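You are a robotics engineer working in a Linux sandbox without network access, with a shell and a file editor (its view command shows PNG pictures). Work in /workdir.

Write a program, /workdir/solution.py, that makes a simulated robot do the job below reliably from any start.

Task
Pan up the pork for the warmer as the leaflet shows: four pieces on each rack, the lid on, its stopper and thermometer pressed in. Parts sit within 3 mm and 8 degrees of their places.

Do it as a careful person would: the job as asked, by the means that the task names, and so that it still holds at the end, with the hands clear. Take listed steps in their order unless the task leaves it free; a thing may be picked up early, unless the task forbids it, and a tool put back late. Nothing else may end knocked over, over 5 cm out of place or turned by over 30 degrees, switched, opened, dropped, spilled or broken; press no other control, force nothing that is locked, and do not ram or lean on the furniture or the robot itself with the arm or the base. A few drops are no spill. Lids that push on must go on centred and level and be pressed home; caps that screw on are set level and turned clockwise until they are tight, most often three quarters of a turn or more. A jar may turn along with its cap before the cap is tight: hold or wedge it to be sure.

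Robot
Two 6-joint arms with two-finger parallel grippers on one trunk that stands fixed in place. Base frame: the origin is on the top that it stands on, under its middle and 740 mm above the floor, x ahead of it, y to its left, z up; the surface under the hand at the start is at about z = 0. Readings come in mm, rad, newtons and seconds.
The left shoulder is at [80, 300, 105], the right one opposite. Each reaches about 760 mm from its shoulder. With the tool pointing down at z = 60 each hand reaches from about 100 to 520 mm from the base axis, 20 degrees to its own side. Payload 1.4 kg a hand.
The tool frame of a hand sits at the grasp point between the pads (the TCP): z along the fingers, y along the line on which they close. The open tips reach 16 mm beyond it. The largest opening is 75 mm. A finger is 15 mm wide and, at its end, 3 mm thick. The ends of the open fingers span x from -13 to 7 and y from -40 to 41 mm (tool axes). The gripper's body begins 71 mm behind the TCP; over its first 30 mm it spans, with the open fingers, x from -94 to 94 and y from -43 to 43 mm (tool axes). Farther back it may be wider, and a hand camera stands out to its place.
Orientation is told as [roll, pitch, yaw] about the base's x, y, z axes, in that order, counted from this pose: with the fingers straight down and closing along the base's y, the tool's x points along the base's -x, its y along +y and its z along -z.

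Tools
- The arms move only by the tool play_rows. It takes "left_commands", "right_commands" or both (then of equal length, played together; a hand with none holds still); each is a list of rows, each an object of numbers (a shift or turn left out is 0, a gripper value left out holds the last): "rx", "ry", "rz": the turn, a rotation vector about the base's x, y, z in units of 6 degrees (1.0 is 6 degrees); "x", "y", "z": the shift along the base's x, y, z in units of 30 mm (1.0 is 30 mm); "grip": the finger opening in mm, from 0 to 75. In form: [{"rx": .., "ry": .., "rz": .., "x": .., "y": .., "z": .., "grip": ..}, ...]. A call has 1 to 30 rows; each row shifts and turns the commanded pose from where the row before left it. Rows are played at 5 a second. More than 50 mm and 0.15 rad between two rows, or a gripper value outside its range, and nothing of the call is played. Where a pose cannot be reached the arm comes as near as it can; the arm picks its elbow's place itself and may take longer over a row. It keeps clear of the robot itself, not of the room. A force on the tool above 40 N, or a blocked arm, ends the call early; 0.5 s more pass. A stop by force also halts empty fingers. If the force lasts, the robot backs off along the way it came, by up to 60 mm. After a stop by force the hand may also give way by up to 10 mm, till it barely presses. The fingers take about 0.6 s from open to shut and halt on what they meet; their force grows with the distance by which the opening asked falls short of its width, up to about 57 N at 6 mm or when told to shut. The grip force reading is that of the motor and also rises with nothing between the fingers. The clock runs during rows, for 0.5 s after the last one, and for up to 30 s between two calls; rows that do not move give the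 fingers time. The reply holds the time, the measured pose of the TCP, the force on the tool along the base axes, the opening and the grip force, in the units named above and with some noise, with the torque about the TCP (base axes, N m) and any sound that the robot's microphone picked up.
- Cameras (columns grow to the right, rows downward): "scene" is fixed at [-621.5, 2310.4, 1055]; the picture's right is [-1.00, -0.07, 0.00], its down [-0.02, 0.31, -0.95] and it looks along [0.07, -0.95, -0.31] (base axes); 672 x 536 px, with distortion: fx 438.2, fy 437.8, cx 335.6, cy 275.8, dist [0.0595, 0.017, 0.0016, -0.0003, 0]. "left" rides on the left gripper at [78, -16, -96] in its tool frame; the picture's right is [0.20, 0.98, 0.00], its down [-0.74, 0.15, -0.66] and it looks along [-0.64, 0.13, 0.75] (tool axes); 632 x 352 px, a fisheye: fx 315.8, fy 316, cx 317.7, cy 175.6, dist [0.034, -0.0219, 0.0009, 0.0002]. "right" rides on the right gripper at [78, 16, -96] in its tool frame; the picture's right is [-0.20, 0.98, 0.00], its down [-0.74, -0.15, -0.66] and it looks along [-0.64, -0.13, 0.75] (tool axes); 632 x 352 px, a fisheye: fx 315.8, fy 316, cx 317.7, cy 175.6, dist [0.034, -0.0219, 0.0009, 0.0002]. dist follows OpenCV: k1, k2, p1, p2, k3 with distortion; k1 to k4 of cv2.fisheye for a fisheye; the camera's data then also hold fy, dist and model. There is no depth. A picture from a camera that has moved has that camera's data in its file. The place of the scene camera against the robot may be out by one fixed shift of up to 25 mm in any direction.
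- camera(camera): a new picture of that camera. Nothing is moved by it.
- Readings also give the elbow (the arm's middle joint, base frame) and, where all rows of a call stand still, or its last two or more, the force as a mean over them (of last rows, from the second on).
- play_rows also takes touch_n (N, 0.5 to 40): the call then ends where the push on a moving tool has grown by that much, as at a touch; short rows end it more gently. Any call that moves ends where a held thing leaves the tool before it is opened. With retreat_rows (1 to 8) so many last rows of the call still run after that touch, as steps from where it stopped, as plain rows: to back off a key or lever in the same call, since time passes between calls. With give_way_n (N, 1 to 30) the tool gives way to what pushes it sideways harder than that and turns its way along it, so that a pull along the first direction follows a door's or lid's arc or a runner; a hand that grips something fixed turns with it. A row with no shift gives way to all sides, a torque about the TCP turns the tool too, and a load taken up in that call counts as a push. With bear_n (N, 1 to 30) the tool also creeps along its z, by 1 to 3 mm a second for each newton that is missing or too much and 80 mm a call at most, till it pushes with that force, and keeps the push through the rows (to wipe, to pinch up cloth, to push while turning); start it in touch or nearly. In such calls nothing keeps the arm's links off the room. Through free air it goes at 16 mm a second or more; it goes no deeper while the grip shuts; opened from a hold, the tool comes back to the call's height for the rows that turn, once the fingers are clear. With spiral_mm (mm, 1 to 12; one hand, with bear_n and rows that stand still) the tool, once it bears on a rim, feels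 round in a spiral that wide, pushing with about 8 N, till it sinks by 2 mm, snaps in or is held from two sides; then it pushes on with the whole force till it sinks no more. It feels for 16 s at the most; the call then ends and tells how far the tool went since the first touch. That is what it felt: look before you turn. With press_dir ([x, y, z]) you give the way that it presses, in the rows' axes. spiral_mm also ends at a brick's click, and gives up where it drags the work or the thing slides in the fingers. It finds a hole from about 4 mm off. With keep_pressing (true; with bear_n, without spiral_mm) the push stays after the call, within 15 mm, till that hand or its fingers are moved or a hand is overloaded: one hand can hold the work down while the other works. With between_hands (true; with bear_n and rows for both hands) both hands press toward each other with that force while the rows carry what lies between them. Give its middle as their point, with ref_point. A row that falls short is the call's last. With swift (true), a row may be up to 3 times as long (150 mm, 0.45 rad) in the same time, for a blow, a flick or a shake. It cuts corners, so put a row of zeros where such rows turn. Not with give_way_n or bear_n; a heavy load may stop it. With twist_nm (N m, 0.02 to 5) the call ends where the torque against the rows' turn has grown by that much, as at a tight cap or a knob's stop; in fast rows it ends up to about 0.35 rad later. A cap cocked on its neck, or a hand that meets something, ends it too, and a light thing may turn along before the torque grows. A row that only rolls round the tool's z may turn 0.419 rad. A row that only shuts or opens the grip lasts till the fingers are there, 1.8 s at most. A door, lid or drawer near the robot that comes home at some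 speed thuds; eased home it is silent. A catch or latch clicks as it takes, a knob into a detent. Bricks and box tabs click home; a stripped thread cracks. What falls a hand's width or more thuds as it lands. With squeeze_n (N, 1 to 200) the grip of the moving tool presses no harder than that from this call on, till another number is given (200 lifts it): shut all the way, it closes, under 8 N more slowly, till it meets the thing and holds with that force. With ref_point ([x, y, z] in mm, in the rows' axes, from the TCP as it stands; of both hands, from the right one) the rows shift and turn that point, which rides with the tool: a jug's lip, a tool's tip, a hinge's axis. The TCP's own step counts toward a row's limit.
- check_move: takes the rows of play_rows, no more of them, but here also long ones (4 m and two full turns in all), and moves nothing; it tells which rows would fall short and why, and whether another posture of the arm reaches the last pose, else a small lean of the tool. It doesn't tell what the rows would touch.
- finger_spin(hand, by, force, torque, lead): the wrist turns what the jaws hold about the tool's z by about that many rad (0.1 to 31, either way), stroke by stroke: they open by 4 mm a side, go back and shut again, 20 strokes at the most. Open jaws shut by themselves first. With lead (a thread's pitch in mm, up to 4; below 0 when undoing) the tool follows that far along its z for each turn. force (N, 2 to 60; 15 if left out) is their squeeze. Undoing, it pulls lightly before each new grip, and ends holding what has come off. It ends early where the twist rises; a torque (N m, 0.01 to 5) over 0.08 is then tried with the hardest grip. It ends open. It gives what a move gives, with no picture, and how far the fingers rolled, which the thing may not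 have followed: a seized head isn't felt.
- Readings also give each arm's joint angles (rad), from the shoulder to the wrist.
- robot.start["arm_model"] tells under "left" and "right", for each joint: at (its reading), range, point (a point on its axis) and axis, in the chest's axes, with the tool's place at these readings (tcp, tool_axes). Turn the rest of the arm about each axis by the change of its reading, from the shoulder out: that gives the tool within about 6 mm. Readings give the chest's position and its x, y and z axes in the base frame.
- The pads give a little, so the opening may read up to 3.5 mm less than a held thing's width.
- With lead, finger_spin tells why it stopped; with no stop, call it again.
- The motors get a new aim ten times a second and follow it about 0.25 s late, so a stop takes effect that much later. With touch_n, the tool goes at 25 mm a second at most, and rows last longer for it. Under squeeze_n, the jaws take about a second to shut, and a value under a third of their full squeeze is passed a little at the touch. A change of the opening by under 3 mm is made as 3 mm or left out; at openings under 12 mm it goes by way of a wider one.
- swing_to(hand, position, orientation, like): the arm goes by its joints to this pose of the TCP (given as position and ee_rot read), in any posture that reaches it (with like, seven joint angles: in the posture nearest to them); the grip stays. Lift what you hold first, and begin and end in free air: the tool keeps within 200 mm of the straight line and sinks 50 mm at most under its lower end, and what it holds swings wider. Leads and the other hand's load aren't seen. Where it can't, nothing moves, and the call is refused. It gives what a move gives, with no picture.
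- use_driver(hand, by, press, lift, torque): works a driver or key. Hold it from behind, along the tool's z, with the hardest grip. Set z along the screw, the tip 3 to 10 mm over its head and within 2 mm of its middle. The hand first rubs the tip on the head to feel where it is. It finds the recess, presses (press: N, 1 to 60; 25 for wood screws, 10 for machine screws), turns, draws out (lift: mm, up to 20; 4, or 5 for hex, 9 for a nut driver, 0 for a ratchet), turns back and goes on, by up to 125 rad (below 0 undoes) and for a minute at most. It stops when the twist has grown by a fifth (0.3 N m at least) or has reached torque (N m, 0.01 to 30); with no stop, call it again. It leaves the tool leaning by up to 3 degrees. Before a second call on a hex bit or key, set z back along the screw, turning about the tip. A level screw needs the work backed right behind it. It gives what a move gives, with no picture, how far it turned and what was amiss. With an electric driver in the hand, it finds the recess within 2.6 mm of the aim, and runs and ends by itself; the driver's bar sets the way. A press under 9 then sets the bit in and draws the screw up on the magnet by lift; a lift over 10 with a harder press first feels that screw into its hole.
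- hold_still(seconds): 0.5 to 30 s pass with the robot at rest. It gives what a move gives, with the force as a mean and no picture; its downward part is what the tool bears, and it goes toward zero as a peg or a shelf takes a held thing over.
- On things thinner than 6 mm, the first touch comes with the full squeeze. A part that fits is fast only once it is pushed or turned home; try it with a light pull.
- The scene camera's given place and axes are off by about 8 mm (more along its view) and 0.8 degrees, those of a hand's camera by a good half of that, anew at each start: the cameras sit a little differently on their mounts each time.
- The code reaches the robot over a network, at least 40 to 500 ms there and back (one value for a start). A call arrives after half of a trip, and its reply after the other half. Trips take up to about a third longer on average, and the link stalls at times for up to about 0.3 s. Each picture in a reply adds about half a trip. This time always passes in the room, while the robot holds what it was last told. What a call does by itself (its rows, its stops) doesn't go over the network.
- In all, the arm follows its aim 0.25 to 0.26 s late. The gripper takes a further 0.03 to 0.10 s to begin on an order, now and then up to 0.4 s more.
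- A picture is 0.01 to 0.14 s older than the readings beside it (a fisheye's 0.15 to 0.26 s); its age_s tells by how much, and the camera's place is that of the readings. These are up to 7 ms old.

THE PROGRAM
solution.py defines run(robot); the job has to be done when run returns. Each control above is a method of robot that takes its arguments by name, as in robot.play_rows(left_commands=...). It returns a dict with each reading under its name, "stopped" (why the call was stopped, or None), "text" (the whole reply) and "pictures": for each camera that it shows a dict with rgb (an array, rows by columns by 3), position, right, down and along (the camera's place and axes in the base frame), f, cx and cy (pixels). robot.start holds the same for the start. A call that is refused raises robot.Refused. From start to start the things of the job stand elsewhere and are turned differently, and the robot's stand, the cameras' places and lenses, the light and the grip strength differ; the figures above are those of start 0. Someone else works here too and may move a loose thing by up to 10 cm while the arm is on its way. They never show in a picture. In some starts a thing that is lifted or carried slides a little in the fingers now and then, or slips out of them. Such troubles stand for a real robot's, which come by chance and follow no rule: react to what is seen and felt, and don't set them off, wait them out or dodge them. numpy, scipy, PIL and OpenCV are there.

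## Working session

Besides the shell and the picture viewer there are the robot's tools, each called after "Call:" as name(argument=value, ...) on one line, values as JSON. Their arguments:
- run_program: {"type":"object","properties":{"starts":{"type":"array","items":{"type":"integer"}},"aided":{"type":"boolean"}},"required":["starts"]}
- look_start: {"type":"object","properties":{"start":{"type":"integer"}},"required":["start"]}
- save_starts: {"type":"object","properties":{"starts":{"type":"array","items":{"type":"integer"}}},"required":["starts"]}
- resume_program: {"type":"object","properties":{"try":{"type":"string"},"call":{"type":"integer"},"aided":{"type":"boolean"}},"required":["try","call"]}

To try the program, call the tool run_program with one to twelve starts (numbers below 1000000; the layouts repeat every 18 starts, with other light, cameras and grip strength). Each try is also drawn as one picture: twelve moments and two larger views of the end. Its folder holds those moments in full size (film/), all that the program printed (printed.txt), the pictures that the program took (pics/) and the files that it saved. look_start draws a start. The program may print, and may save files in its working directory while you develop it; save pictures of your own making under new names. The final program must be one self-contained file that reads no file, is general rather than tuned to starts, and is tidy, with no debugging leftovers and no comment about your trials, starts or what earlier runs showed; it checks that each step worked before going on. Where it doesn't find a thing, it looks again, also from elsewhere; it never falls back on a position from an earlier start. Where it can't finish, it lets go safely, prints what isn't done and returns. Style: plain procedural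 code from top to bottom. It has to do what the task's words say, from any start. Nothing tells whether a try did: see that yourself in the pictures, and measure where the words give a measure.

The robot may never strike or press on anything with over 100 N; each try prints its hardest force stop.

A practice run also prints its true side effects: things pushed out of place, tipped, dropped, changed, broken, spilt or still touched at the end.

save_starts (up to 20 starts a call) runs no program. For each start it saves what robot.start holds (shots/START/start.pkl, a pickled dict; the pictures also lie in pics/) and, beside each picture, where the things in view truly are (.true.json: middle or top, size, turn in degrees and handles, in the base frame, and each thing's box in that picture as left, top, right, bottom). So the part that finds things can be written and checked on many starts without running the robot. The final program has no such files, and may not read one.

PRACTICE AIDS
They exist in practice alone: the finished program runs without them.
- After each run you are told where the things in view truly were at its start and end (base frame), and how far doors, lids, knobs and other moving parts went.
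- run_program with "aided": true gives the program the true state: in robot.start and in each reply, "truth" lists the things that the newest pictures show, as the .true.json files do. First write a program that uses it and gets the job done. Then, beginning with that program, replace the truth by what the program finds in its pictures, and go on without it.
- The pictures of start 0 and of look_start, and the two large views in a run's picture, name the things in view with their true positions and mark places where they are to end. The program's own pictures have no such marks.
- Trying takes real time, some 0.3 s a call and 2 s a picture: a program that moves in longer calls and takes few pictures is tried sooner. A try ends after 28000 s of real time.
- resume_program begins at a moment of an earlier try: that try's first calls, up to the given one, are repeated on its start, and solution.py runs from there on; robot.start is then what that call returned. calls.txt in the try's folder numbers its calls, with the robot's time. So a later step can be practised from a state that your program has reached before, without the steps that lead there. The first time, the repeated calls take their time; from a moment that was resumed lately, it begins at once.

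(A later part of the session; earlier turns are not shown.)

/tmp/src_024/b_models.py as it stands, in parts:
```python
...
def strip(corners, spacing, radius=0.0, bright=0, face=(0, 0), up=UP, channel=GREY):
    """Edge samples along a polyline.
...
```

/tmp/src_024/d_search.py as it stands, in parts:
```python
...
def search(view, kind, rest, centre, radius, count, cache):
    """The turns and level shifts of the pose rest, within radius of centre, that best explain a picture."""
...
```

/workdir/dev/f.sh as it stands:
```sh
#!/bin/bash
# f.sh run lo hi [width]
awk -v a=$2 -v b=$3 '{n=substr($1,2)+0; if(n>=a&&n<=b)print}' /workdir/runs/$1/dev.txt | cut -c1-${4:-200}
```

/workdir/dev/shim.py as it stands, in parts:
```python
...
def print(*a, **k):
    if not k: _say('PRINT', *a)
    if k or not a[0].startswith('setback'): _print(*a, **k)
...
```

View /workdir/v/a.jpg

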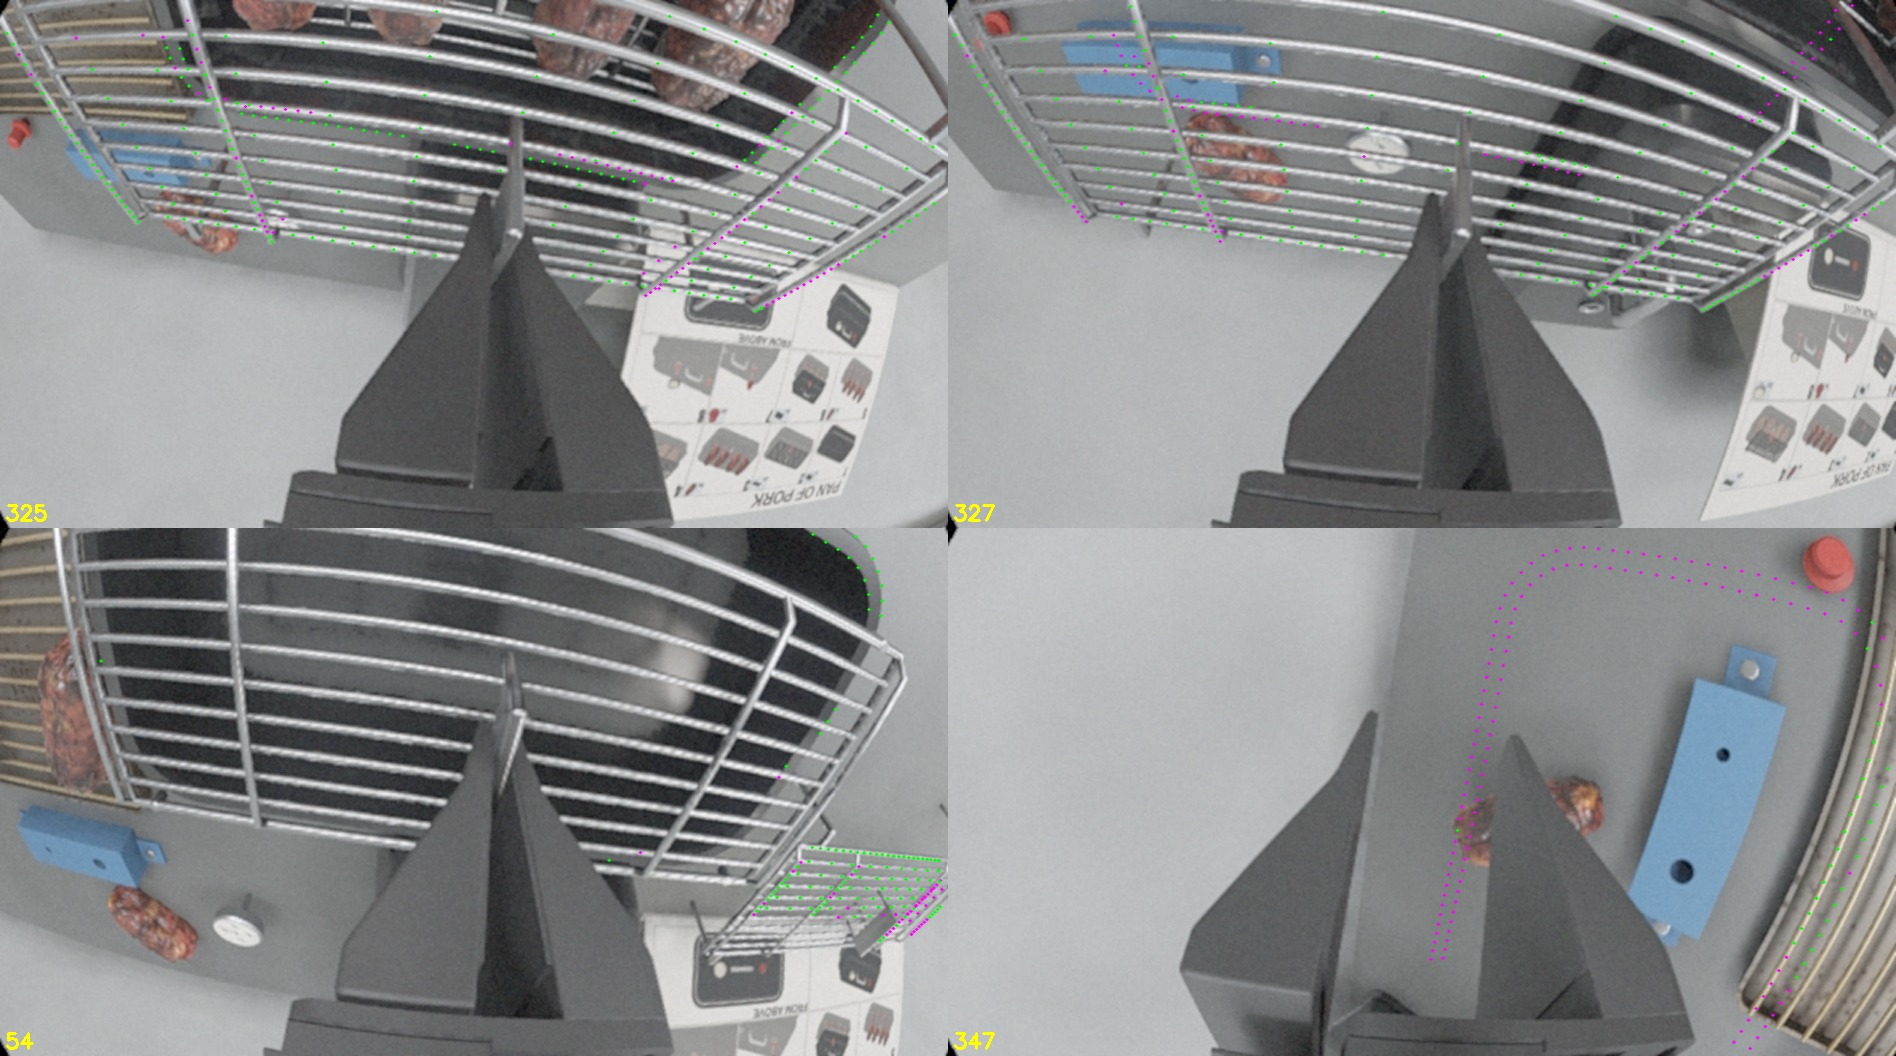

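```bash
cd /workdir; cat > dev/fol.py <<'EOF'
import sys,glob,re,numpy as np,collections
C=collections.Counter()
for p in sorted(sum([glob.glob(f'/workdir/runs/{a}_*') for a in sys.argv[1:]],[])):
    L=open(p+'/dev.txt').read().split('\n')
    for i,l in enumerate(L):
        m=re.search(r'^\[(\d+) .*FOLLOW (.*?) (\d+) (True|False) \[(.*?)\] (.*)',l)
        if not m: continue
        n=m[1];same=[x for x in L[max(0,i-4):i+6] if x.startswith(f'[{n} ')]
        held=any(' held ' in x or ' track ' in x for x in same);lk=[x for x in same if ' look ' in x]
        wanted=bool(lk) and ('| '+m[2]) in lk[0]
        mv=np.linalg.norm([float(x) for x in m[5].split()]);e=re.search(r'err \[(.*?)\]',m[6]);e=np.linalg.norm([float(x) for x in e[1].split()][:2]) if e else -1
        k=(m[2],'held' if held else 'free','wanted' if wanted else 'other',m[4],'moved' if mv>15 else 'same','BAD' if e>15 else 'ok' if e>=0 else '?');C[k]+=1
        if m[4]=='True' and mv>15 and (e>15 or m[2] not in('pork','stopper','thermometer')): print(p[-11:],l[:150],'held' if held else '', 'wanted' if wanted else '')
for k in sorted(C): print(k,C[k])
EOF
python3 dev/fol.py 019 020 021 024
```

```text
021_start55 [897 1563s]   FOLLOW thermometer 16 True [-16.7  -4.1  -1.1] err [ -7.1 -13.9 -16.9] yaw 0.0 tilt 0/180  wanted
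021_start55 [903 1584s]   FOLLOW thermometer 16 True [-24.1 -24.9   5.8] err [-15.5 -35.5  -8.9] yaw 0.0 tilt 2/180  wanted
021_start55 [1005 1834s]   FOLLOW thermometer 16 True [-16.9 -16.3  -4.9] err [ -8.7 -12.3 -15.5] yaw 0.0 tilt 0/180  wanted
021_start55 [1029 1903s]   FOLLOW thermometer 16 True [-8.2 13.2 -0.7] err [-15.6   0.4 -13.3] yaw 0.0 tilt 1/180  wanted
021_start55 [1126 2094s]   FOLLOW thermometer 16 True [-47.8  -1.9 -14.9] err [-24.5   3.8 -10.1] yaw 0.0 tilt 2/168  wanted
021_start55 [1135 2126s]   FOLLOW thermometer 16 True [ -9.  -36.    1.9] err [ -6.   26.8 -11.6] yaw 0.0 tilt 62/168  wanted
021_start55 [1160 2188s]   FOLLOW thermometer 16 True [-23.9 -43.8  -2.5] err [ -1.9 -32.7   5.3] yaw 0.0 tilt 3/168  wanted
021_start55 [1162 2194s]   FOLLOW thermometer 16 True [-21.7  20.1 -13.4] err [-23.6 -16.5  -7.1] yaw 0.0 tilt 6/168  wanted
021_start57 [299 503s]   FOLLOW tall rack 3 True [30.9 67.8 -0. ] err [-0.2  0.1 -0.4] yaw 0.1 tilt 0/0  wanted
021_start59 [54 127s]   FOLLOW low rack 2 True [ 86.2 -46.8   0.2] err [ 1.3 -0.2 -0.5] yaw 0.3 tilt 0/0  wanted
021_start60 [345 628s]   FOLLOW tall rack 3 True [-55.6  14.4  -0.2] err [ 0.3 -1.8 -0.5] yaw 0.3 tilt 0/0  wanted
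021_start65 [349 568s]   FOLLOW tall rack 3 True [-29.2 -53.4  -0. ] err [-0.5 -0.8 -0.3] yaw -0.4 tilt 0/0  wanted
024_start73 [325 573s]   FOLLOW pan 0 True [ 118.9 -118.5   -0.2] err [-120.4 -119.2    0. ] yaw 0.8 tilt 0/0 held wanted
024_start73 [327 577s]   FOLLOW pan 0 True [ 121.6 -119.4    0.1] err [-242.3 -238.4    0.1] yaw 1.0 tilt 0/0 held wanted
024_start78 [46 119s]   FOLLOW low rack 2 True [-73.8  41.2  -0.1] err [ 1.3 -0.6 -0.7] yaw -0.5 tilt 0/0  wanted
024_start79 [49 117s]   FOLLOW low rack 2 True [82.1 26.2 -0.1] err [ 1.1  0.7 -0.7] yaw 0.1 tilt 0/0  
024_start81 [324 529s]   FOLLOW pan 0 True [ 78.4 -92.1   0.1] err [-90.6 -80.1   0.1] yaw 0.9 tilt 0/0 held wanted
024_start81 [357 584s]   FOLLOW pork 7 True [-77.6  81.7  36.2] err [-7.5 13.6 34.3] yaw 8.6 tilt 27/0  wanted
024_start81 [364 599s]   FOLLOW pan 0 True [-77.4  92.1  -0.1] err [-0.3 -0.7  0. ] yaw 0.4 tilt 0/0  
('grate', 'held', 'other', 'False', 'same', 'ok') 1
('holder', 'free', 'other', 'False', 'same', '?') 1
('holder', 'held', 'other', 'False', 'same', '?') 3
('lid', 'free', 'other', 'False', 'same', 'ok') 1
('lid', 'free', 'wanted', 'False', 'same', 'ok') 2
('lid', 'free', 'wanted', 'True', 'same', 'ok') 1
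('lid', 'held', 'other', 'False', 'same', 'ok') 1
('lid', 'held', 'wanted', 'False', 'same', 'ok') 1
('low rack', 'free', 'other', 'False', 'same', 'BAD') 1
('low rack', 'free', 'other', 'True', 'moved', 'ok') 1
('low rack', 'free', 'wanted', 'True', 'moved', 'ok') 2
('pan', 'free', 'other', 'False', 'same', 'BAD') 21
('pan', 'free', 'other', 'True', 'moved', 'ok') 1
('pan', 'held', 'other', 'False', 'same', 'BAD') 2
('pan', 'held', 'wanted', 'False', 'same', 'BAD') 2
('pan', 'held', 'wanted', 'False', 'same', 'ok') 51
('pan', 'held', 'wanted', 'True', 'moved', 'BAD') 3
('pork', 'free', 'wanted', 'False', 'same', 'BAD') 5
('pork', 'free', 'wanted', 'False', 'same', 'ok') 41
('pork', 'free', 'wanted', 'True', 'moved', 'BAD') 1
('pork', 'free', 'wanted', 'True', 'moved', 'ok') 7
('pork', 'free', 'wanted', 'True', 'same', 'ok') 11
('pork', 'held', 'other', 'False', 'same', 'BAD') 2
('pork', 'held', 'other', 'False', 'same', 'ok') 11
('stopper', 'free', 'other', 'True', 'same', 'ok') 2
('stopper', 'free', 'wanted', 'False', 'same', 'BAD') 18
('stopper', 'free', 'wanted', 'False', 'same', 'ok') 1
('stopper', 'free', 'wanted', 'True', 'moved', 'ok') 1
('stopper', 'held', 'other', 'False', 'same', 'ok') 1
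('tall rack', 'free', 'wanted', 'False', 'same', 'ok') 25
('tall rack', 'free', 'wanted', 'True', 'moved', 'ok') 3
('tall rack', 'held', 'other', 'False', 'same', 'ok') 1
('thermometer', 'free', 'wanted', 'False', 'same', '?') 2
('thermometer', 'free', 'wanted', 'False', 'same', 'BAD') 11
('thermometer', 'free', 'wanted', 'False', 'same', 'ok') 31
('thermometer', 'free', 'wanted', 'True', 'moved', 'BAD') 8
('thermometer', 'free', 'wanted', 'True', 'moved', 'ok') 34
('thermometer', 'free', 'wanted', 'True', 'same', 'BAD') 2
('thermometer', 'free', 'wanted', 'True', 'same', 'ok') 43
('thermometer', 'held', 'other', 'False', 'same', 'ok') 1
```

```bash
cd /workdir; python3 dev/fol.py 024 | tail -22; for s in 66 70 78 79 81 82; do echo == $s; grep -E "TIP|SHAPE.*true [1-9][0-9]|SHAPE [0-9]+ \[ *[0-4]?[0-9] |PINCH.*\] \[ *[0-4]?[0-9] " runs/024_start$s/dev.txt | cut -c1-150; done
```

```text
('grate', 'held', 'other', 'False', 'same', 'ok') 1
('holder', 'held', 'other', 'False', 'same', '?') 2
('lid', 'held', 'wanted', 'False', 'same', 'ok') 1
('low rack', 'free', 'other', 'True', 'moved', 'ok') 1
('low rack', 'free', 'wanted', 'True', 'moved', 'ok') 1
('pan', 'free', 'other', 'False', 'same', 'BAD') 21
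('pan', 'free', 'other', 'True', 'moved', 'ok') 1
('pan', 'held', 'other', 'False', 'same', 'BAD') 2
('pan', 'held', 'wanted', 'False', 'same', 'BAD') 2
('pan', 'held', 'wanted', 'False', 'same', 'ok') 24
('pan', 'held', 'wanted', 'True', 'moved', 'BAD') 3
('pork', 'free', 'wanted', 'False', 'same', 'BAD') 5
('pork', 'free', 'wanted', 'False', 'same', 'ok') 21
('pork', 'free', 'wanted', 'True', 'moved', 'BAD') 1
('pork', 'free', 'wanted', 'True', 'moved', 'ok') 1
('pork', 'free', 'wanted', 'True', 'same', 'ok') 5
('pork', 'held', 'other', 'False', 'same', 'ok') 9
('stopper', 'free', 'wanted', 'False', 'same', 'ok') 1
('stopper', 'free', 'wanted', 'True', 'moved', 'ok') 1
('thermometer', 'free', 'wanted', 'True', 'moved', 'ok') 2
('thermometer', 'free', 'wanted', 'True', 'same', 'ok') 1
('thermometer', 'held', 'other', 'False', 'same', 'ok') 1
== 66
[73 177s]   SHAPE 10 [100   0   0   0   0   0   0   0] true 20
[155 319s]   SHAPE 12 [100   0   0   0   0   0   0   0] true 16
[460 868s]   SHAPE 11 [  0   0   0 100   0   0   0   0] true 124
[464 877s]   SHAPE 14 [ 0  0  0  0  0 98  0  2] true 124
[464 877s] PLAN left pork 14 [ 158. -174.    0.] -> [305. -18.  18.] TIP-48 cost 4.7 lean 46 tilt 24 true 124 cpu 99
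[471 898s]   PINCH 39.2 [ 0  0  0  0  0 98  0  2] [  0   0   0   0   0 100   0   0]
[495 937s]   SHAPE 14 [  0   0   0   0   0   0 100   0] true 88
[495 937s] PLAN right pork 14 [300. -26.  17.] -> [288. -43.  18.] TIP-48 cost 4.1 lean 24 tilt 24 true 88 cpu 102
[501 954s]   PINCH 44.0 [  0   0   0   0   0   0 100   0] [ 0  0  0  0  0  0 91  9]
[522 990s]   SHAPE 14 [ 0  4  0  0  0  1  0 95] true 41
[522 990s] PLAN right pork 14 [287. -41.  18.] -> [308. -36.  18.] TIP-48 cost 4.2 lean 31 tilt 24 true 41 cpu 104
[528 1004s]   PINCH 43.7 [ 0  4  0  0  0  1  0 95] [  0   0   0   0   0   0   0 100]
[584 1108s]   PINCH 44.4 [  0   0   0 100   0   0   0   0] [ 0  8  0 92  0  0  0  0]
[609 1149s]   SHAPE 11 [ 0  3  0 97  0  0  0  0] true 124
[609 1149s] PLAN left pork 11 [284. -50.  18.] -> [294. -40.  18.] TIP+48 cost 4.6 lean 31 tilt -24 true 124 cpu 110
[617 1170s]   PINCH 38.5 [ 0  3  0 97  0  0  0  0] [  0   0   0 100   0   0   0   0]
[640 1207s]   SHAPE 11 [  0   0 100   0   0   0   0   0] true 88
[640 1207s] PLAN left pork 11 [299. -40.  18.] -> [309. -39.  18.] TIP+48 cost 4.6 lean 31 tilt -24 true 88 cpu 112
[647 1223s]   PINCH 43.7 [  0   0 100   0   0   0   0   0] [ 1  1 98  0  0  0  0  0]
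[664 1250s]   SHAPE 11 [ 0 98  0  0  0  0  0  2] true 41
[664 1250s] PLAN left pork 11 [309. -40.  18.] -> [320. -30.  18.] TIP+48 cost 4.8 lean 31 tilt -24 true 41 cpu 114
[669 1263s]   PINCH 43.7 [ 0 98  0  0  0  0  0  2] [  0 100   0   0   0   0   0   0]
== 70
[379 669s]   SHAPE 12 [31  0 50  0  2  0 17  0] true 88
[448 789s] PLAN right pork 12 [ 255. -300.    0.] -> [273. -55.  18.] TIP+48 cost 4.5 lean 24 tilt 24 true 88 cpu 97
[461 815s]   SHAPE 12 [94  0  0  0  6  0  0  0] true 88
[487 858s]   SHAPE 12 [ 1  0 98  0  0  0  1  0] true 88
[487 858s] PLAN left pork 12 [287. -30.  18.] -> [292. -79.  18.] TIP+48 cost 4.4 lean 26 tilt -24 true 88 cpu 103
[495 879s]   PINCH 43.7 [ 1  0 98  0  0  0  1  0] [40  0 33  0 27  0  0  0]
[502 889s]   SHAPE 12 [36  0 57  0  6  0  0  0] true 88
[502 889s] PLAN left pork 12 [288. -31.  18.] -> [303. -56.  18.] TIP+48 cost 4.4 lean 26 tilt -24 true 88 cpu 105
[515 912s]   SHAPE 12 [67  0 25  0  8  0  0  0] true 88
[522 924s]   PINCH 37.4 [67  0 25  0  8  0  0  0] [ 2  0 97  0  0  0  1  0]
[529 936s]   SHAPE 12 [ 4  0 94  0  0  0  1  0] true 88
[529 936s] PLAN left pork 12 [289. -30.  18.] -> [312. -52.  18.] TIP+48 cost 4.4 lean 24 tilt -24 true 88 cpu 108
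[543 963s]   SHAPE 12 [82  0  7  0 12  0  0  0] true 88
[548 972s]   PINCH 37.4 [82  0  7  0 12  0  0  0] [ 7  0 90  0  1  0  1  0]
[555 983s]   SHAPE 12 [ 0  0 99  0  0  0  1  0] true 88
[555 983s] PLAN left pork 12 [287. -31.  18.] -> [247. -76.  18.] TIP+48 cost 4.4 lean 26 tilt -24 true 88 cpu 111
[561 994s]   PINCH 43.7 [ 0  0 99  0  0  0  1  0] [23  0 73  0  4  0  1  0]
[580 1022s]   SHAPE 12 [ 0 94  0  6  0  0  0  0] true 41
[580 1022s] PLAN left pork 12 [246. -78.  18.] -> [330. -32.  18.] TIP+48 cost 4.3 lean 26 tilt -24 true 41 cpu 113
[587 1036s]   PINCH 44.0 [ 0 94  0  6  0  0  0  0] [  0 100   0   0   0   0   0   0]
== 78
[135 252s]   SHAPE 12 [100   0   0   0   0   0   0   0] true 12
[524 885s]   SHAPE 13 [  0   0   0   0   0 100   0   0] true 124
[524 885s] PLAN right pork 13 [ 221. -300.    0.] -> [293. -26.  18.] TIP-48 cost 7.1 lean 31 tilt 24 true 124 cpu 98
[529 896s]   PINCH 40.0 [  0   0   0   0   0 100   0   0] [  0   0   0   0   0 100   0   0]
[553 932s]   SHAPE 13 [  0   0   0   0   0   0 100   0] true 88
[553 932s] PLAN left pork 13 [296. -22.  19.] -> [278. -45.  18.] TIP-48 cost 4.6 lean 26 tilt -24 true 88 cpu 101
[561 952s]   PINCH 44.0 [  0   0   0   0   0   0 100   0] [ 7  0  0  0  0  0 93  0]
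[587 988s]   SHAPE 13 [ 0  8  0  0  0  0  0 92] true 41
[587 988s] PLAN left pork 13 [279. -45.  18.] -> [304. -37.  18.] TIP-48 cost 4.7 lean 31 tilt -24 true 41 cpu 103
[593 1001s]   PINCH 43.7 [ 0  8  0  0  0  0  0 92] [  0   0   0   0   0   0   0 100]
== 79
[513 823s]   SHAPE 11 [ 4  0  0  0  0  0 96  0] true 88
[518 835s]   PINCH 40.2 [ 4  0  0  0  0  0 96  0] [ 1  0  1  0  0  0 97  1]
[545 870s]   SHAPE 11 [ 3  0  1  0  0  0 96  0] true 88
[545 870s] PLAN left pork 11 [327. -32.  18.] -> [301. -41.  18.] TIP-48 cost 4.4 lean 26 tilt -24 true 88 cpu 105
[558 892s]   SHAPE 11 [47  0  0  0  1  0 52  0] true 88
[558 892s] PLAN left pork 11 [325. -32.  18.] -> [286. -41.  18.] TIP-48 cost 4.4 lean 26 tilt -24 true 88 cpu 107
[572 914s]   SHAPE 11 [ 2  0  0  0  0  0 97  2] true 88
[572 914s] PLAN left pork 11 [324. -32.  17.] -> [286. -47.  18.] TIP-48 cost 4.4 lean 26 tilt -24 true 88 cpu 109
[588 938s]   SHAPE 11 [ 7  0  0  0  0  0 89  4] true 88
[588 938s] PLAN left pork 11 [324. -33.  18.] -> [280. -62.  18.] TIP-48 cost 4.4 lean 26 tilt -24 true 88 cpu 110
[601 959s]   SHAPE 11 [25  0  0  0  0  0 73  1] true 88
[601 959s] PLAN left pork 11 [323. -32.  18.] -> [300. -75.  18.] TIP-48 cost 4.4 lean 26 tilt -24 true 88 cpu 112
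[614 979s]   SHAPE 11 [ 9  0  0  0  2  0 89  0] true 88
[614 979s] PLAN left pork 11 [323. -33.  18.] -> [328. -26.  18.] TIP-48 cost 4.4 lean 26 tilt -24 true 88 cpu 113
[627 1001s]   SHAPE 11 [ 8  0  0  0  3  0 89  0] true 88
[627 1001s] PLAN left pork 11 [322. -34.  18.] -> [316. -53.  18.] TIP-48 cost 4.4 lean 26 tilt -24 true 88 cpu 115
[642 1022s]   SHAPE 11 [19  0  0  0  1  0 80  0] true 88
[642 1022s] PLAN left pork 11 [320. -34.  18.] -> [290. -28.  18.] TIP-48 cost 4.4 lean 26 tilt -24 true 88 cpu 116
[656 1045s]   SHAPE 11 [88  0  0  0  3  0 10  0] true 88
[662 1056s]   PINCH 37.6 [88  0  0  0  3  0 10  0] [ 4  0  0  0  0  0 95  0]
[669 1068s]   SHAPE 11 [  0   0   0   0   0   0 100   0] true 88
[669 1068s] PLAN left pork 11 [320. -36.  18.] -> [284. -29.  18.] TIP-48 cost 4.4 lean 26 tilt -24 true 88 cpu 119
[675 1078s]   PINCH 43.8 [  0   0   0   0   0   0 100   0] [38  0  0  0 11  0 51  0]
[699 1109s]   SHAPE 11 [ 0 88  0  0  0  0  0 12] true 41
[699 1109s] PLAN left pork 11 [284. -31.  18.] -> [327.  -8.  18.] TIP+48 cost 4.3 lean 26 tilt 24 true 0 cpu 122
[707 1124s]   PINCH 43.8 [ 0 88  0  0  0  0  0 12] [  0 100   0   0   0   0   0   0]
[730 1153s]   SHAPE 11 [66  0  0  0  0  0 34  0] true 88
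[735 1162s]   PINCH 37.4 [66  0  0  0  0  0 34  0] [ 1  0  0  0  0  0 99  0]
[742 1172s]   SHAPE 11 [  0   0   0   0   0   0 100   0] true 88
[742 1172s] PLAN left pork 11 [326.  -6.  17.] -> [325. -38.  18.] TIP-48 cost 4.4 lean 26 tilt -24 true 88 cpu 126
[748 1183s]   PINCH 43.9 [  0   0   0   0   0   0 100   0] [ 2  0  0  0  0  0 98  0]
[766 1207s]   SHAPE 11 [ 0 24  0  0  0  0  0 76] true 41
[766 1207s] PLAN left pork 11 [321. -39.  17.] -> [294. -38.  18.] TIP-48 cost 4.4 lean 26 tilt -24 true 41 cpu 128
[772 1219s]   PINCH 43.9 [ 0 24  0  0  0  0  0 76] [  0   0   0   0   0   0   0 100]
== 81
[499 797s]   SHAPE 12 [ 0  0  0  0  0 99  0  1] true 124
[558 895s] PLAN right pork 12 [ 194. -502.   -0.] -> [378. -13.   0.] TIP-48 cost 5.4 lean 31 tilt 24 true 124 cpu 112
[566 912s]   PINCH 40.3 [ 0  0  0  0  0 99  0  1] [ 0  0  0  0  0 99  0  0]
[594 953s]   SHAPE 12 [ 0  0  0  0  0  0 99  0] true 88
[594 953s] PLAN left pork 12 [384.  -7.   0.] -> [476. 221.   0.] TIP-48 cost 5.3 lean 31 tilt -24 true 88 cpu 115
[603 974s]   PINCH 43.7 [ 0  0  0  0  0  0 99  0] [31  0  0  0 21  0 43  6]
[629 1007s]   SHAPE 12 [ 0 70  0  3  0 12  0 15] true 41
[629 1007s] PLAN left pork 12 [478. 219.   0.] -> [417. 264.   0.] TIP+48 cost 5.1 lean 26 tilt 24 true 41 cpu 118
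[634 1018s]   PINCH 43.7 [ 0 70  0  3  0 12  0 15] [ 0 82  0  0  0 17  0  0]
[654 1043s]   SHAPE 12 [ 9  0  0  0 75  0 15  1] true 88
[654 1043s] PLAN left pork 12 [417. 264.   0.] -> [394. -98.   0.] TIP+48 cost 5.2 lean 31 tilt 24 true 88 cpu 120
[661 1056s]   PINCH 43.7 [ 9  0  0  0 75  0 15  1] [11  0  0  0 89  0  0  0]
[689 1093s]   SHAPE 12 [ 0  0  0  1  0 17  0 82] true 124
[689 1093s] PLAN left pork 12 [ 391. -103.    0.] -> [409. 256.   0.] TIP-48 cost 5.3 lean 31 tilt -24 true 124 cpu 123
[694 1104s]   PINCH 40.3 [ 0  0  0  1  0 17  0 82] [ 0  1  0  1  0 36  0 63]
[719 1137s]   SHAPE 12 [  0   0   0   0   0   0 100   0] true 88
[719 1137s] PLAN left pork 12 [413. 260.   0.] -> [386. -51.   0.] TIP-48 cost 5.4 lean 31 tilt -24 true 88 cpu 126
[725 1150s]   PINCH 44.0 [  0   0   0   0   0   0 100   0] [23  0  0  0  2  0 72  2]
[745 1176s]   SHAPE 12 [ 0 58  0  4  0  4  0 34] true 41
[745 1176s] PLAN right pork 12 [385. -51.   0.] -> [405. -92.   0.] TIP+48 cost 5.5 lean 24 tilt -24 true 41 cpu 128
[753 1197s]   PINCH 44.0 [ 0 58  0  4  0  4  0 34] [ 0 90  0  0  0 10  0  0]
[776 1228s]   SHAPE 12 [28  0  0  0  3  0 67  2] true 88
[776 1228s] PLAN right pork 12 [402. -92.   0.] -> [403. -76.   0.] TIP-48 cost 5.3 lean 24 tilt -24 true 88 cpu 131
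[789 1252s]   SHAPE 12 [47  0  0  0 11  0 22 19] true 88
[796 1269s]   PINCH 37.7 [47  0  0  0 11  0 22 19] [ 1  0  1  0  0  0 97  0]
[803 1281s]   SHAPE 12 [ 1  0  0  0  0  0 99  0] true 88
[803 1281s] PLAN right pork 12 [403. -92.   0.] -> [375. -92.   0.] TIP-48 cost 5.3 lean 26 tilt -24 true 88 cpu 134
[817 1309s]   SHAPE 12 [ 3  0  0  0  4  0 92  0] true 88
[817 1309s] PLAN right pork 12 [404. -93.   0.] -> [385. -34.   0.] TIP-48 cost 5.5 lean 26 tilt 24 true 88 cpu 136
[824 1325s]   PINCH 43.7 [ 3  0  0  0  4  0 92  0] [45  0  0  0 50  0  5  0]
[831 1336s]   SHAPE 12 [74  0  0  0  9  0 15  2] true 88
[841 1356s]   PINCH 37.4 [74  0  0  0  9  0 15  2] [ 3  0  1  0  0  0 96  0]
[848 1367s]   SHAPE 12 [ 1  0  0  0  0  0 99  0] true 88
[848 1367s] PLAN right pork 12 [403. -92.   0.] -> [385. -74.   0.] TIP-48 cost 5.5 lean 26 tilt 24 true 88 cpu 141
[862 1392s]   SHAPE 12 [91  0  0  0  8  0  1  0] true 88
[869 1409s]   PINCH 37.7 [91  0  0  0  8  0  1  0] [26  0  1  0  2  0 71  0]
[876 1421s]   SHAPE 12 [36  0  0  0 34  0 30  0] true 88
[883 1435s]   PINCH 37.7 [36  0  0  0 34  0 30  0] [ 1  0  0  0  1  0 99  0]
[890 1447s]   SHAPE 12 [ 0  0  0  0  0  0 99  0] true 88
[890 1447s] PLAN right pork 12 [404. -92.   0.] -> [382. -54.   0.] TIP-48 cost 5.4 lean 26 tilt 24 true 88 cpu 148
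[898 1466s]   PINCH 44.0 [ 0  0  0  0  0  0 99  0] [ 5  0  0  0  7  0 88  0]
[921 1498s]   SHAPE 12 [ 0  5  0  0  0  0  0 95] true 41
[921 1498s] PLAN right pork 12 [379. -53.   0.] -> [378. -78.   0.] TIP-48 cost 5.9 lean 38 tilt -24 true 41 cpu 151
[928 1516s]   PINCH 43.7 [ 0  5  0  0  0  0  0 95] [  0   0   0   0   0   0   0 100]
== 82
[404 660s]   SHAPE 10 [ 0  0  0  0  0 75  0 25] true 23
[409 675s]   SHAPE 14 [  0   0   0   0   0 100   0   0] true 124
[415 688s]   PINCH 44.2 [ 0  0  0  0  0 75  0 25] [ 0  0  0  0  0  3  0 97]
[471 776s]   PINCH 42.6 [  0   0   0   0   0 100   0   0] [  0   0   0   0   0 100   0   0]
[492 806s]   SHAPE 14 [  0   0   0   0   0 100   0   0] true 124
[492 806s] PLAN right pork 14 [ 261. -145.   19.] -> [ 283. -119.   18.] TIP-48 cost 8.9 lean 31 tilt 24 true 124 cpu 119
[497 817s]   PINCH 38.5 [  0   0   0   0   0 100   0   0] [  0   0   0   0   0 100   0   0]
[522 851s]   SHAPE 14 [  0   0   0   0   0   0 100   0] true 88
[522 851s] PLAN right pork 14 [ 284. -124.   19.] -> [ 332. -115.   18.] TIP-48 cost 7.8 lean 26 tilt 24 true 88 cpu 123
[528 865s]   PINCH 43.9 [  0   0   0   0   0   0 100   0] [ 2  0  0  0 13  0 85  0]
[549 891s]   SHAPE 14 [ 0  0  0  0  0  3  0 97] true 41
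[549 891s] PLAN right pork 14 [ 332. -114.   18.] -> [ 304. -123.   18.] TIP-48 cost 7.8 lean 26 tilt 24 true 41 cpu 127
[554 904s]   PINCH 43.5 [ 0  0  0  0  0  3  0 97] [  0   0   0   0   0   0   0 100]
```

```bash
cd /workdir; dev/f.sh 024_start79 545 590 200; dev/f.sh 024_start70 448 462 200; dev/f.sh 024_start81 776 790 200
```

```text
[545 870s]   look gra:0.5/0.79/3 the:0.6/0.50/1 | pork True err [ 1.9  0.3 -2. ] yaw 0.4 tilt 0/88
[545 870s]   MEASURE [ 33.  -0. 236.] [ 1  0  1  0  0  0 97  1]
[545 870s]   SHAPE 11 [ 3  0  1  0  0  0 96  0] true 88
[545 870s] INSPECT pork 11 err [-0.1 -0.3 -2. ] yaw 0.4 tilt 0/88 => err [ 3.5  0.2 -2.5] yaw 0.4 tilt 0/88
[545 870s] PLAN left pork 11 [327. -32.  18.] -> [301. -41.  18.] TIP-48 cost 4.4 lean 26 tilt -24 true 88 cpu 105
[547 876s]   look gra:0.6/0.83/3 lid:0.2/0.42/6 the:1.0/0.58/7 pan:0.2/0.60/2 hol:0.2/0.39/2 | pork True err [ 3.7 -0.  -2.5] yaw 0.4 tilt 0/88
[550 881s]   settle 1  [ 1.4 -2.5  1.8] [-0.8 -0.1 -1.7] 0.5 deg [-0.4, 0.3, -1.2]
[551 882s]   grip (0, 25) 43.9 21.5
[551 882s]   PINCH 43.9 [ 3  0  1  0  0  0 96  0] [87  0  0  0  1  0 11  0]
[552 884s]   grip (55,) 54.8 0.0
[556 890s]   look gra:0.5/0.73/4 tal:0.2/0.92/0 sto:0.8/0.95/0 pan:0.2/0.73/2 hol:0.8/0.65/14 | pork True err [ 3.5 -0.  -2.5] yaw 0.4 tilt 0/88
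[556 890s]   MEASURE [-42.  -9. 251.] [87  0  0  0  1  0 11  0]
[558 892s]   look gra:0.4/0.74/3 tal:0.2/0.79/0 sto:0.7/0.93/1 pan:0.3/0.81/0 hol:0.7/0.56/1 | pork True err [ 2.1 -0.2 -2.5] yaw 0.4 tilt 0/88
[558 892s]   MEASURE [ 43.  -0. 233.] [87  0  0  0  1  0 11  0]
[558 892s]   SHAPE 11 [47  0  0  0  1  0 52  0] true 88
[558 892s] INSPECT pork 11 err [ 3.7 -0.  -2.5] yaw 0.4 tilt 0/88 => err [ 2.3 -0.6 -2.5] yaw 0.4 tilt 0/88
[558 892s] PLAN left pork 11 [325. -32.  18.] -> [286. -41.  18.] TIP-48 cost 4.4 lean 26 tilt -24 true 88 cpu 107
[560 896s]   look gra:0.6/0.82/2 the:1.0/0.59/10 pan:0.2/0.61/2 hol!:0.2/0.27/1 | pork True err [ 2.2 -0.7 -2.5] yaw 0.4 tilt 0/88
[564 903s]   settle 2  [ 0.8 -1.3  0.8] [-0.4 -0.5 -0.7] 0.1 deg [1.0, -0.1, 0.1]
[565 904s]   grip (0, 25) 43.8 21.6
[565 904s]   PINCH 43.8 [47  0  0  0  1  0 52  0] [97  0  0  0  2  0  0  0]
[566 906s]   grip (55,) 54.8 0.1
[570 912s]   look gra:0.5/0.70/4 tal:0.3/0.81/1 pan:0.2/0.66/3 hol:0.3/0.86/0 | pork True err [ 2.2 -0.7 -2.5] yaw -0.6 tilt 0/88
[570 912s]   MEASURE [-40.   3. 225.] [97  0  0  0  2  0  0  0]
[572 914s]   look gra:0.5/0.71/6 tal:0.2/0.85/0 pan:0.2/0.84/1 hol:0.5/0.73/4 | pork True err [ 1.2 -1.5 -2.5] yaw -0.6 tilt 0/88
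[572 914s]   MEASURE [ 44.  -5. 229.] [97  0  0  0  2  0  0  0]
[572 914s]   SHAPE 11 [ 2  0  0  0  0  0 97  2] true 88
[572 914s] INSPECT pork 11 err [ 2.2 -0.7 -2.5] yaw 0.4 tilt 0/88 => err [ 1.4 -1.5 -2.5] yaw -0.6 tilt 0/88
[572 914s] PLAN left pork 11 [324. -32.  17.] -> [286. -47.  18.] TIP-48 cost 4.4 lean 26 tilt -24 true 88 cpu 109
[574 918s]   look gra:0.6/0.83/4 the:1.0/0.63/4 pan:0.2/0.66/1 hol!:0.2/0.29/1 | pork True err [ 1.5 -1.5 -2.5] yaw -0.6 tilt 0/88
[580 927s]   settle 4  [-0.4 -0.9  2.4] [-1.   0.   0.2] 0.3 deg [0.0, 0.3, 0.3]
[581 928s]   grip (0, 25) 43.9 21.0
[581 928s]   PINCH 43.9 [ 2  0  0  0  0  0 97  2] [56  0  0  0  1  0 12 32]
[582 929s]   grip (55,) 54.9 0.1
[586 935s]   look gra:0.5/0.73/4 tal:0.3/0.83/1 pan:0.2/0.66/2 hol:0.7/0.70/9 | pork True err [ 2.3 -1.  -2.5] yaw -0.6 tilt 0/88
[586 935s]   MEASURE [-48.  12. 246.] [56  0  0  0  1  0 12 32]
[588 938s]   look gra:0.4/0.80/3 sto:0.9/0.95/1 pan:0.2/0.84/1 hol:0.7/0.78/7 | pork True err [ 1.5 -2.3 -2.5] yaw -0.6 tilt 0/88
[588 938s]   MEASURE [ 37.  -0. 244.] [56  0  0  0  1  0 12 32]
[588 938s]   SHAPE 11 [ 7  0  0  0  0  0 89  4] true 88
[588 938s] INSPECT pork 11 err [ 1.5 -1.5 -2.5] yaw -0.6 tilt 0/88 => err [ 2.5 -1.9 -2.4] yaw -0.6 tilt 0/88
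[588 938s] PLAN left pork 11 [324. -33.  18.] -> [280. -62.  18.] TIP-48 cost 4.4 lean 26 tilt -24 true 88 cpu 110
[590 942s]   look gra:0.6/0.83/2 the:1.0/0.62/2 pan:0.2/0.62/2 hol!:0.2/0.31/1 | pork True err [ 2.6 -1.8 -2.4] yaw -0.6 tilt 0/88
[448 789s]   look gra:0.2/0.68/1 tal:0.4/0.87/0 pan:0.3/0.81/0 | pork True err [ 0.4 -0.1  0. ] yaw 0.3 tilt 0/0
[448 789s] PLACED pork [0.4 0.  0.1] TRUE off [-0.  -0.2] z [65.0, 105.0] yaw -0 tilt 0
[448 789s] PLAN right pork 12 [ 255. -300.    0.] -> [273. -55.  18.] TIP+48 cost 4.5 lean 24 tilt 24 true 88 cpu 97
[451 798s]   look gra:0.7/0.90/10 | pork True err [ 0.4  0.4 -1.9] yaw 0.9 tilt 0/88
[453 802s]   settle 0  [ 1.  -0.2  1. ] [ 1.  -0.2  1. ] 0.4 deg [-1.0, 0.0, -0.1]
[454 804s]   grip (0, 25) 43.7 22.3
[454 804s]   PINCH 43.7 [31  0 50  0  2  0 17  0] [93  0  1  0  6  0  0  0]
[455 805s]   grip (55,) 54.8 0.2
[459 813s]   look gra:0.3/0.71/3 | pork True err [-0.1 -1.5 -1.9] yaw -0.1 tilt 0/88
[459 813s]   MEASURE [-44.  -6. 244.] [93  0  1  0  6  0  0  0]
[461 815s]   look gra:0.2/0.77/2 | pork True err [-1.6  1.4 -1.8] yaw -0.1 tilt 0/88
[461 815s]   MEASURE [ 45.  -3. 249.] [93  0  1  0  6  0  0  0]
[461 815s]   SHAPE 12 [94  0  0  0  6  0  0  0] true 88
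[461 815s] INSPECT pork 12 err [ 0.4  0.4 -1.9] yaw 0.9 tilt 0/88 => err [-0.3  1.4 -2. ] yaw -0.1 tilt 0/88
[461 815s] PLAN right pork 12 [ 254. -297.    0.] -> [287. -29.  18.] RELAY cost 3.9 lean 10 tilt 0 true 88 cpu 101
[776 1228s]   look lid:0.8/0.83/1 | pork True err [-0.1 -0.1 -2. ] yaw 0.4 tilt 0/88
[776 1228s]   MEASURE [-52.  -8. 242.] [57  9  0  0  8  1  1 23]
[776 1228s]   SHAPE 12 [28  0  0  0  3  0 67  2] true 88
[776 1228s] INSPECT pork 12 err [-0.7 -1.4 -2. ] yaw 0.4 tilt 0/88 => err [ 0.5  0.2 -2. ] yaw 0.4 tilt 0/88
[776 1228s] PLAN right pork 12 [402. -92.   0.] -> [403. -76.   0.] TIP-48 cost 5.3 lean 24 tilt -24 true 88 cpu 131
[778 1235s]   look lid:0.9/0.54/3 sto:0.5/0.56/1 pan:0.2/0.50/4 | pork True err [ 0.3  0.1 -2. ] yaw 0.4 tilt 0/88
[781 1241s]   settle 1  [0.6 1.  1.3] [ 0.2 -0.3 -0.4] 0.3 deg [-0.5, 1.7, -0.2]
[782 1242s]   grip (0, 25) 43.7 21.7
[782 1242s]   PINCH 43.7 [28  0  0  0  3  0 67  2] [84  0  0  0  9  0  1  6]
[783 1243s]   grip (55,) 54.8 0.1
[787 1249s]   look lid:0.5/0.72/4 sto:1.0/0.93/3 | pork True err [ 0.3 -0.  -2. ] yaw 0.4 tilt 0/88
[787 1249s]   MEASURE [ 45.   9. 252.] [84  0  0  0  9  0  1  6]
[789 1252s]   look lid:0.4/0.81/1 hol:0.2/0.41/5 | pork True err [-0.1 -0.7 -2. ] yaw 0.4 tilt 0/88
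[789 1252s]   MEASURE [-35.   6. 244.] [84  0  0  0  9  0  1  6]
[789 1252s]   SHAPE 12 [47  0  0  0 11  0 22 19] true 88
[789 1252s] INSPECT pork 12 err [ 0.3  0.1 -2. ] yaw 0.4 tilt 0/88 => err [-1.1 -0.2 -2. ] yaw 0.4 tilt 0/88
[789 1252s] PLAN left pork 12 [403. -93.   0.] -> [204.  84.  65.]  cost 1.6 lean 30 tilt 0 true 88 cpu 131
```

```bash
cd /workdir; cat > dev/pinch.py <<'EOF'
import sys,glob,re,numpy as np,collections
R=collections.defaultdict(list)
for p in sorted(sum([glob.glob(f'/workdir/runs/{a}_*') for a in sys.argv[1:]],[])):
    L=open(p+'/dev.txt').read().split('\n');plan=None;tr=None
    for l in L:
        m=re.search(r'PLAN \S+ pork .*?(TIP[+-]\d+|RELAY| ) cost \S+ lean (\d+) tilt (\S+) true (\S+)',l)
        if m: plan=m
        m=re.search(r'look .*\| pork .* tilt (\d+)/(\d+)',l)
        if m: tr=int(m[2]);own=int(m[1])
        m=re.search(r'PINCH (\S+)',l)
        if m and plan and tr is not None: R[(min((0,20,41,56,88,124,180),key=lambda a:abs(a-tr)),plan[1][:3].strip() if 'TIP' in plan[1] else '',abs(int(plan[3])))].append(float(m[1]))
for k in sorted(R):
    v=np.array(R[k]);print(k,len(v),np.round(v,1).tolist() if len(v)<25 else (np.percentile(v,[0,5,50,95,100]).round(1)))
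EOF
python3 dev/pinch.py 018 019 020 021 024
```

```text
(0, '', 0) 357 [40.7 40.9 41.1 41.3 41.8]
(0, '', 8) 1 [42.8]
(0, '', 10) 37 [41.4 41.7 42.4 43.  43.1]
(0, 'TIP', 21) 2 [41.4, 39.7]
(0, 'TIP', 22) 54 [42.9 43.7 44.  44.4 44.4]
(20, '', 0) 7 [41.1, 41.2, 41.6, 41.1, 41.6, 41.1, 44.2]
(20, '', 2) 1 [42.0]
(20, '', 4) 5 [41.2, 42.9, 41.6, 41.0, 41.0]
(20, '', 8) 2 [41.4, 41.2]
(20, '', 12) 2 [41.2, 41.4]
(20, '', 17) 1 [43.7]
(20, 'TIP', 18) 2 [43.7, 44.3]
(20, 'TIP', 21) 2 [43.7, 43.7]
(41, '', 0) 2 [44.1, 44.1]
(41, 'TIP', 22) 3 [43.9, 44.5, 44.1]
(41, 'TIP', 24) 10 [43.7, 43.7, 44.0, 43.7, 43.8, 43.9, 43.7, 44.0, 43.7, 43.5]
(88, '', 0) 9 [37.7, 37.4, 37.4, 37.6, 37.4, 37.7, 37.4, 37.7, 37.7]
(88, '', 15) 2 [40.8, 40.2]
(88, 'TIP', 22) 2 [43.9, 43.5]
(88, 'TIP', 24) 26 [43.6 43.7 43.8 44.  44. ]
(124, '', 0) 3 [44.1, 44.6, 44.4]
(124, '', 45) 2 [42.6, 42.6]
(124, 'TIP', 22) 8 [40.2, 39.9, 43.4, 40.0, 43.7, 40.6, 43.6, 40.7]
(124, 'TIP', 24) 6 [39.2, 38.5, 40.0, 40.3, 40.3, 38.5]
(180, '', 0) 6 [40.9, 40.9, 40.9, 41.2, 41.0, 41.0]
(180, 'TIP', 22) 4 [44.2, 44.2, 44.3, 44.5]
```

```bash
cd /workdir; for s in 70 71 72 78 79 81; do echo == $s; grep -E "PRINT|TEXT" runs/024_start$s/dev.txt | grep -v "heard: snap" | cut -c1-250; done; for s in 66 67 68 69 82; do grep -E "PRINT|TEXT" runs/024_start$s/dev.txt | grep -v "heard: snap" | cut -c1-250; done
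```

```text
== 70
[392 694s] PRINT setback: the fingers did not get round the pork
== 71
[57 132s]   TEXT stopped in row 7 (left hand): the held thing left the tool; the commanded pose is now the measured one | [] [[-0.1, 0.1, 1.2]]
[57 132s] PRINT setback: the left arm was stopped: stopped in row 7 (left hand): the held thing left the tool; the commanded pose is now the measured one
[58 133s] PRINT setback: the left arm was stopped: stopped in row 7 (left hand): the held thing left the tool; the commanded pose is now the measured one
[675 1100s]   TEXT stopped in row 3 (right hand): the force on the tool passed its limit at 40 N (the readings are from after the stop); the commanded pose is now the measured one | ['stops so far: 1, the hardest at 40 N'] [[0.1, 0.3, 0.8]]
[676 1102s]   TEXT None | ["right hand out of reach, approached as far as the arm can: row 1 (row 1: the arm can't take that pose from this posture; short by 0.0 mm and 0.052 rad)", 'stops so far: 1, the hardest at 40 N'] [[1.6, 0.2, 1.3]]
== 72
[652 1092s] PRINT setback: the fingers closed to 23 mm on the stopper
== 78
[831 1378s] PRINT setback: the fingers closed to 23 mm on the stopper
== 79
[49 117s] PRINT setback: the fingers did not get round the low rack
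== 81
[332 542s] PRINT setback: the tall rack meets something above its place
[343 557s] PRINT setback: the tall rack meets something above its place
[364 599s] PRINT setback: the pork is not seen before the hand
[810 1301s] PRINT setback: the fingers did not get round the pork
[399 652s]   TEXT None | ['right hand out of reach, approached as far as the arm can: row 2 (row 2: the arm would meet the other arm; short by 7.0 mm and 0.0 rad)'] [[-0.2, -0.1, -1.2]]
```

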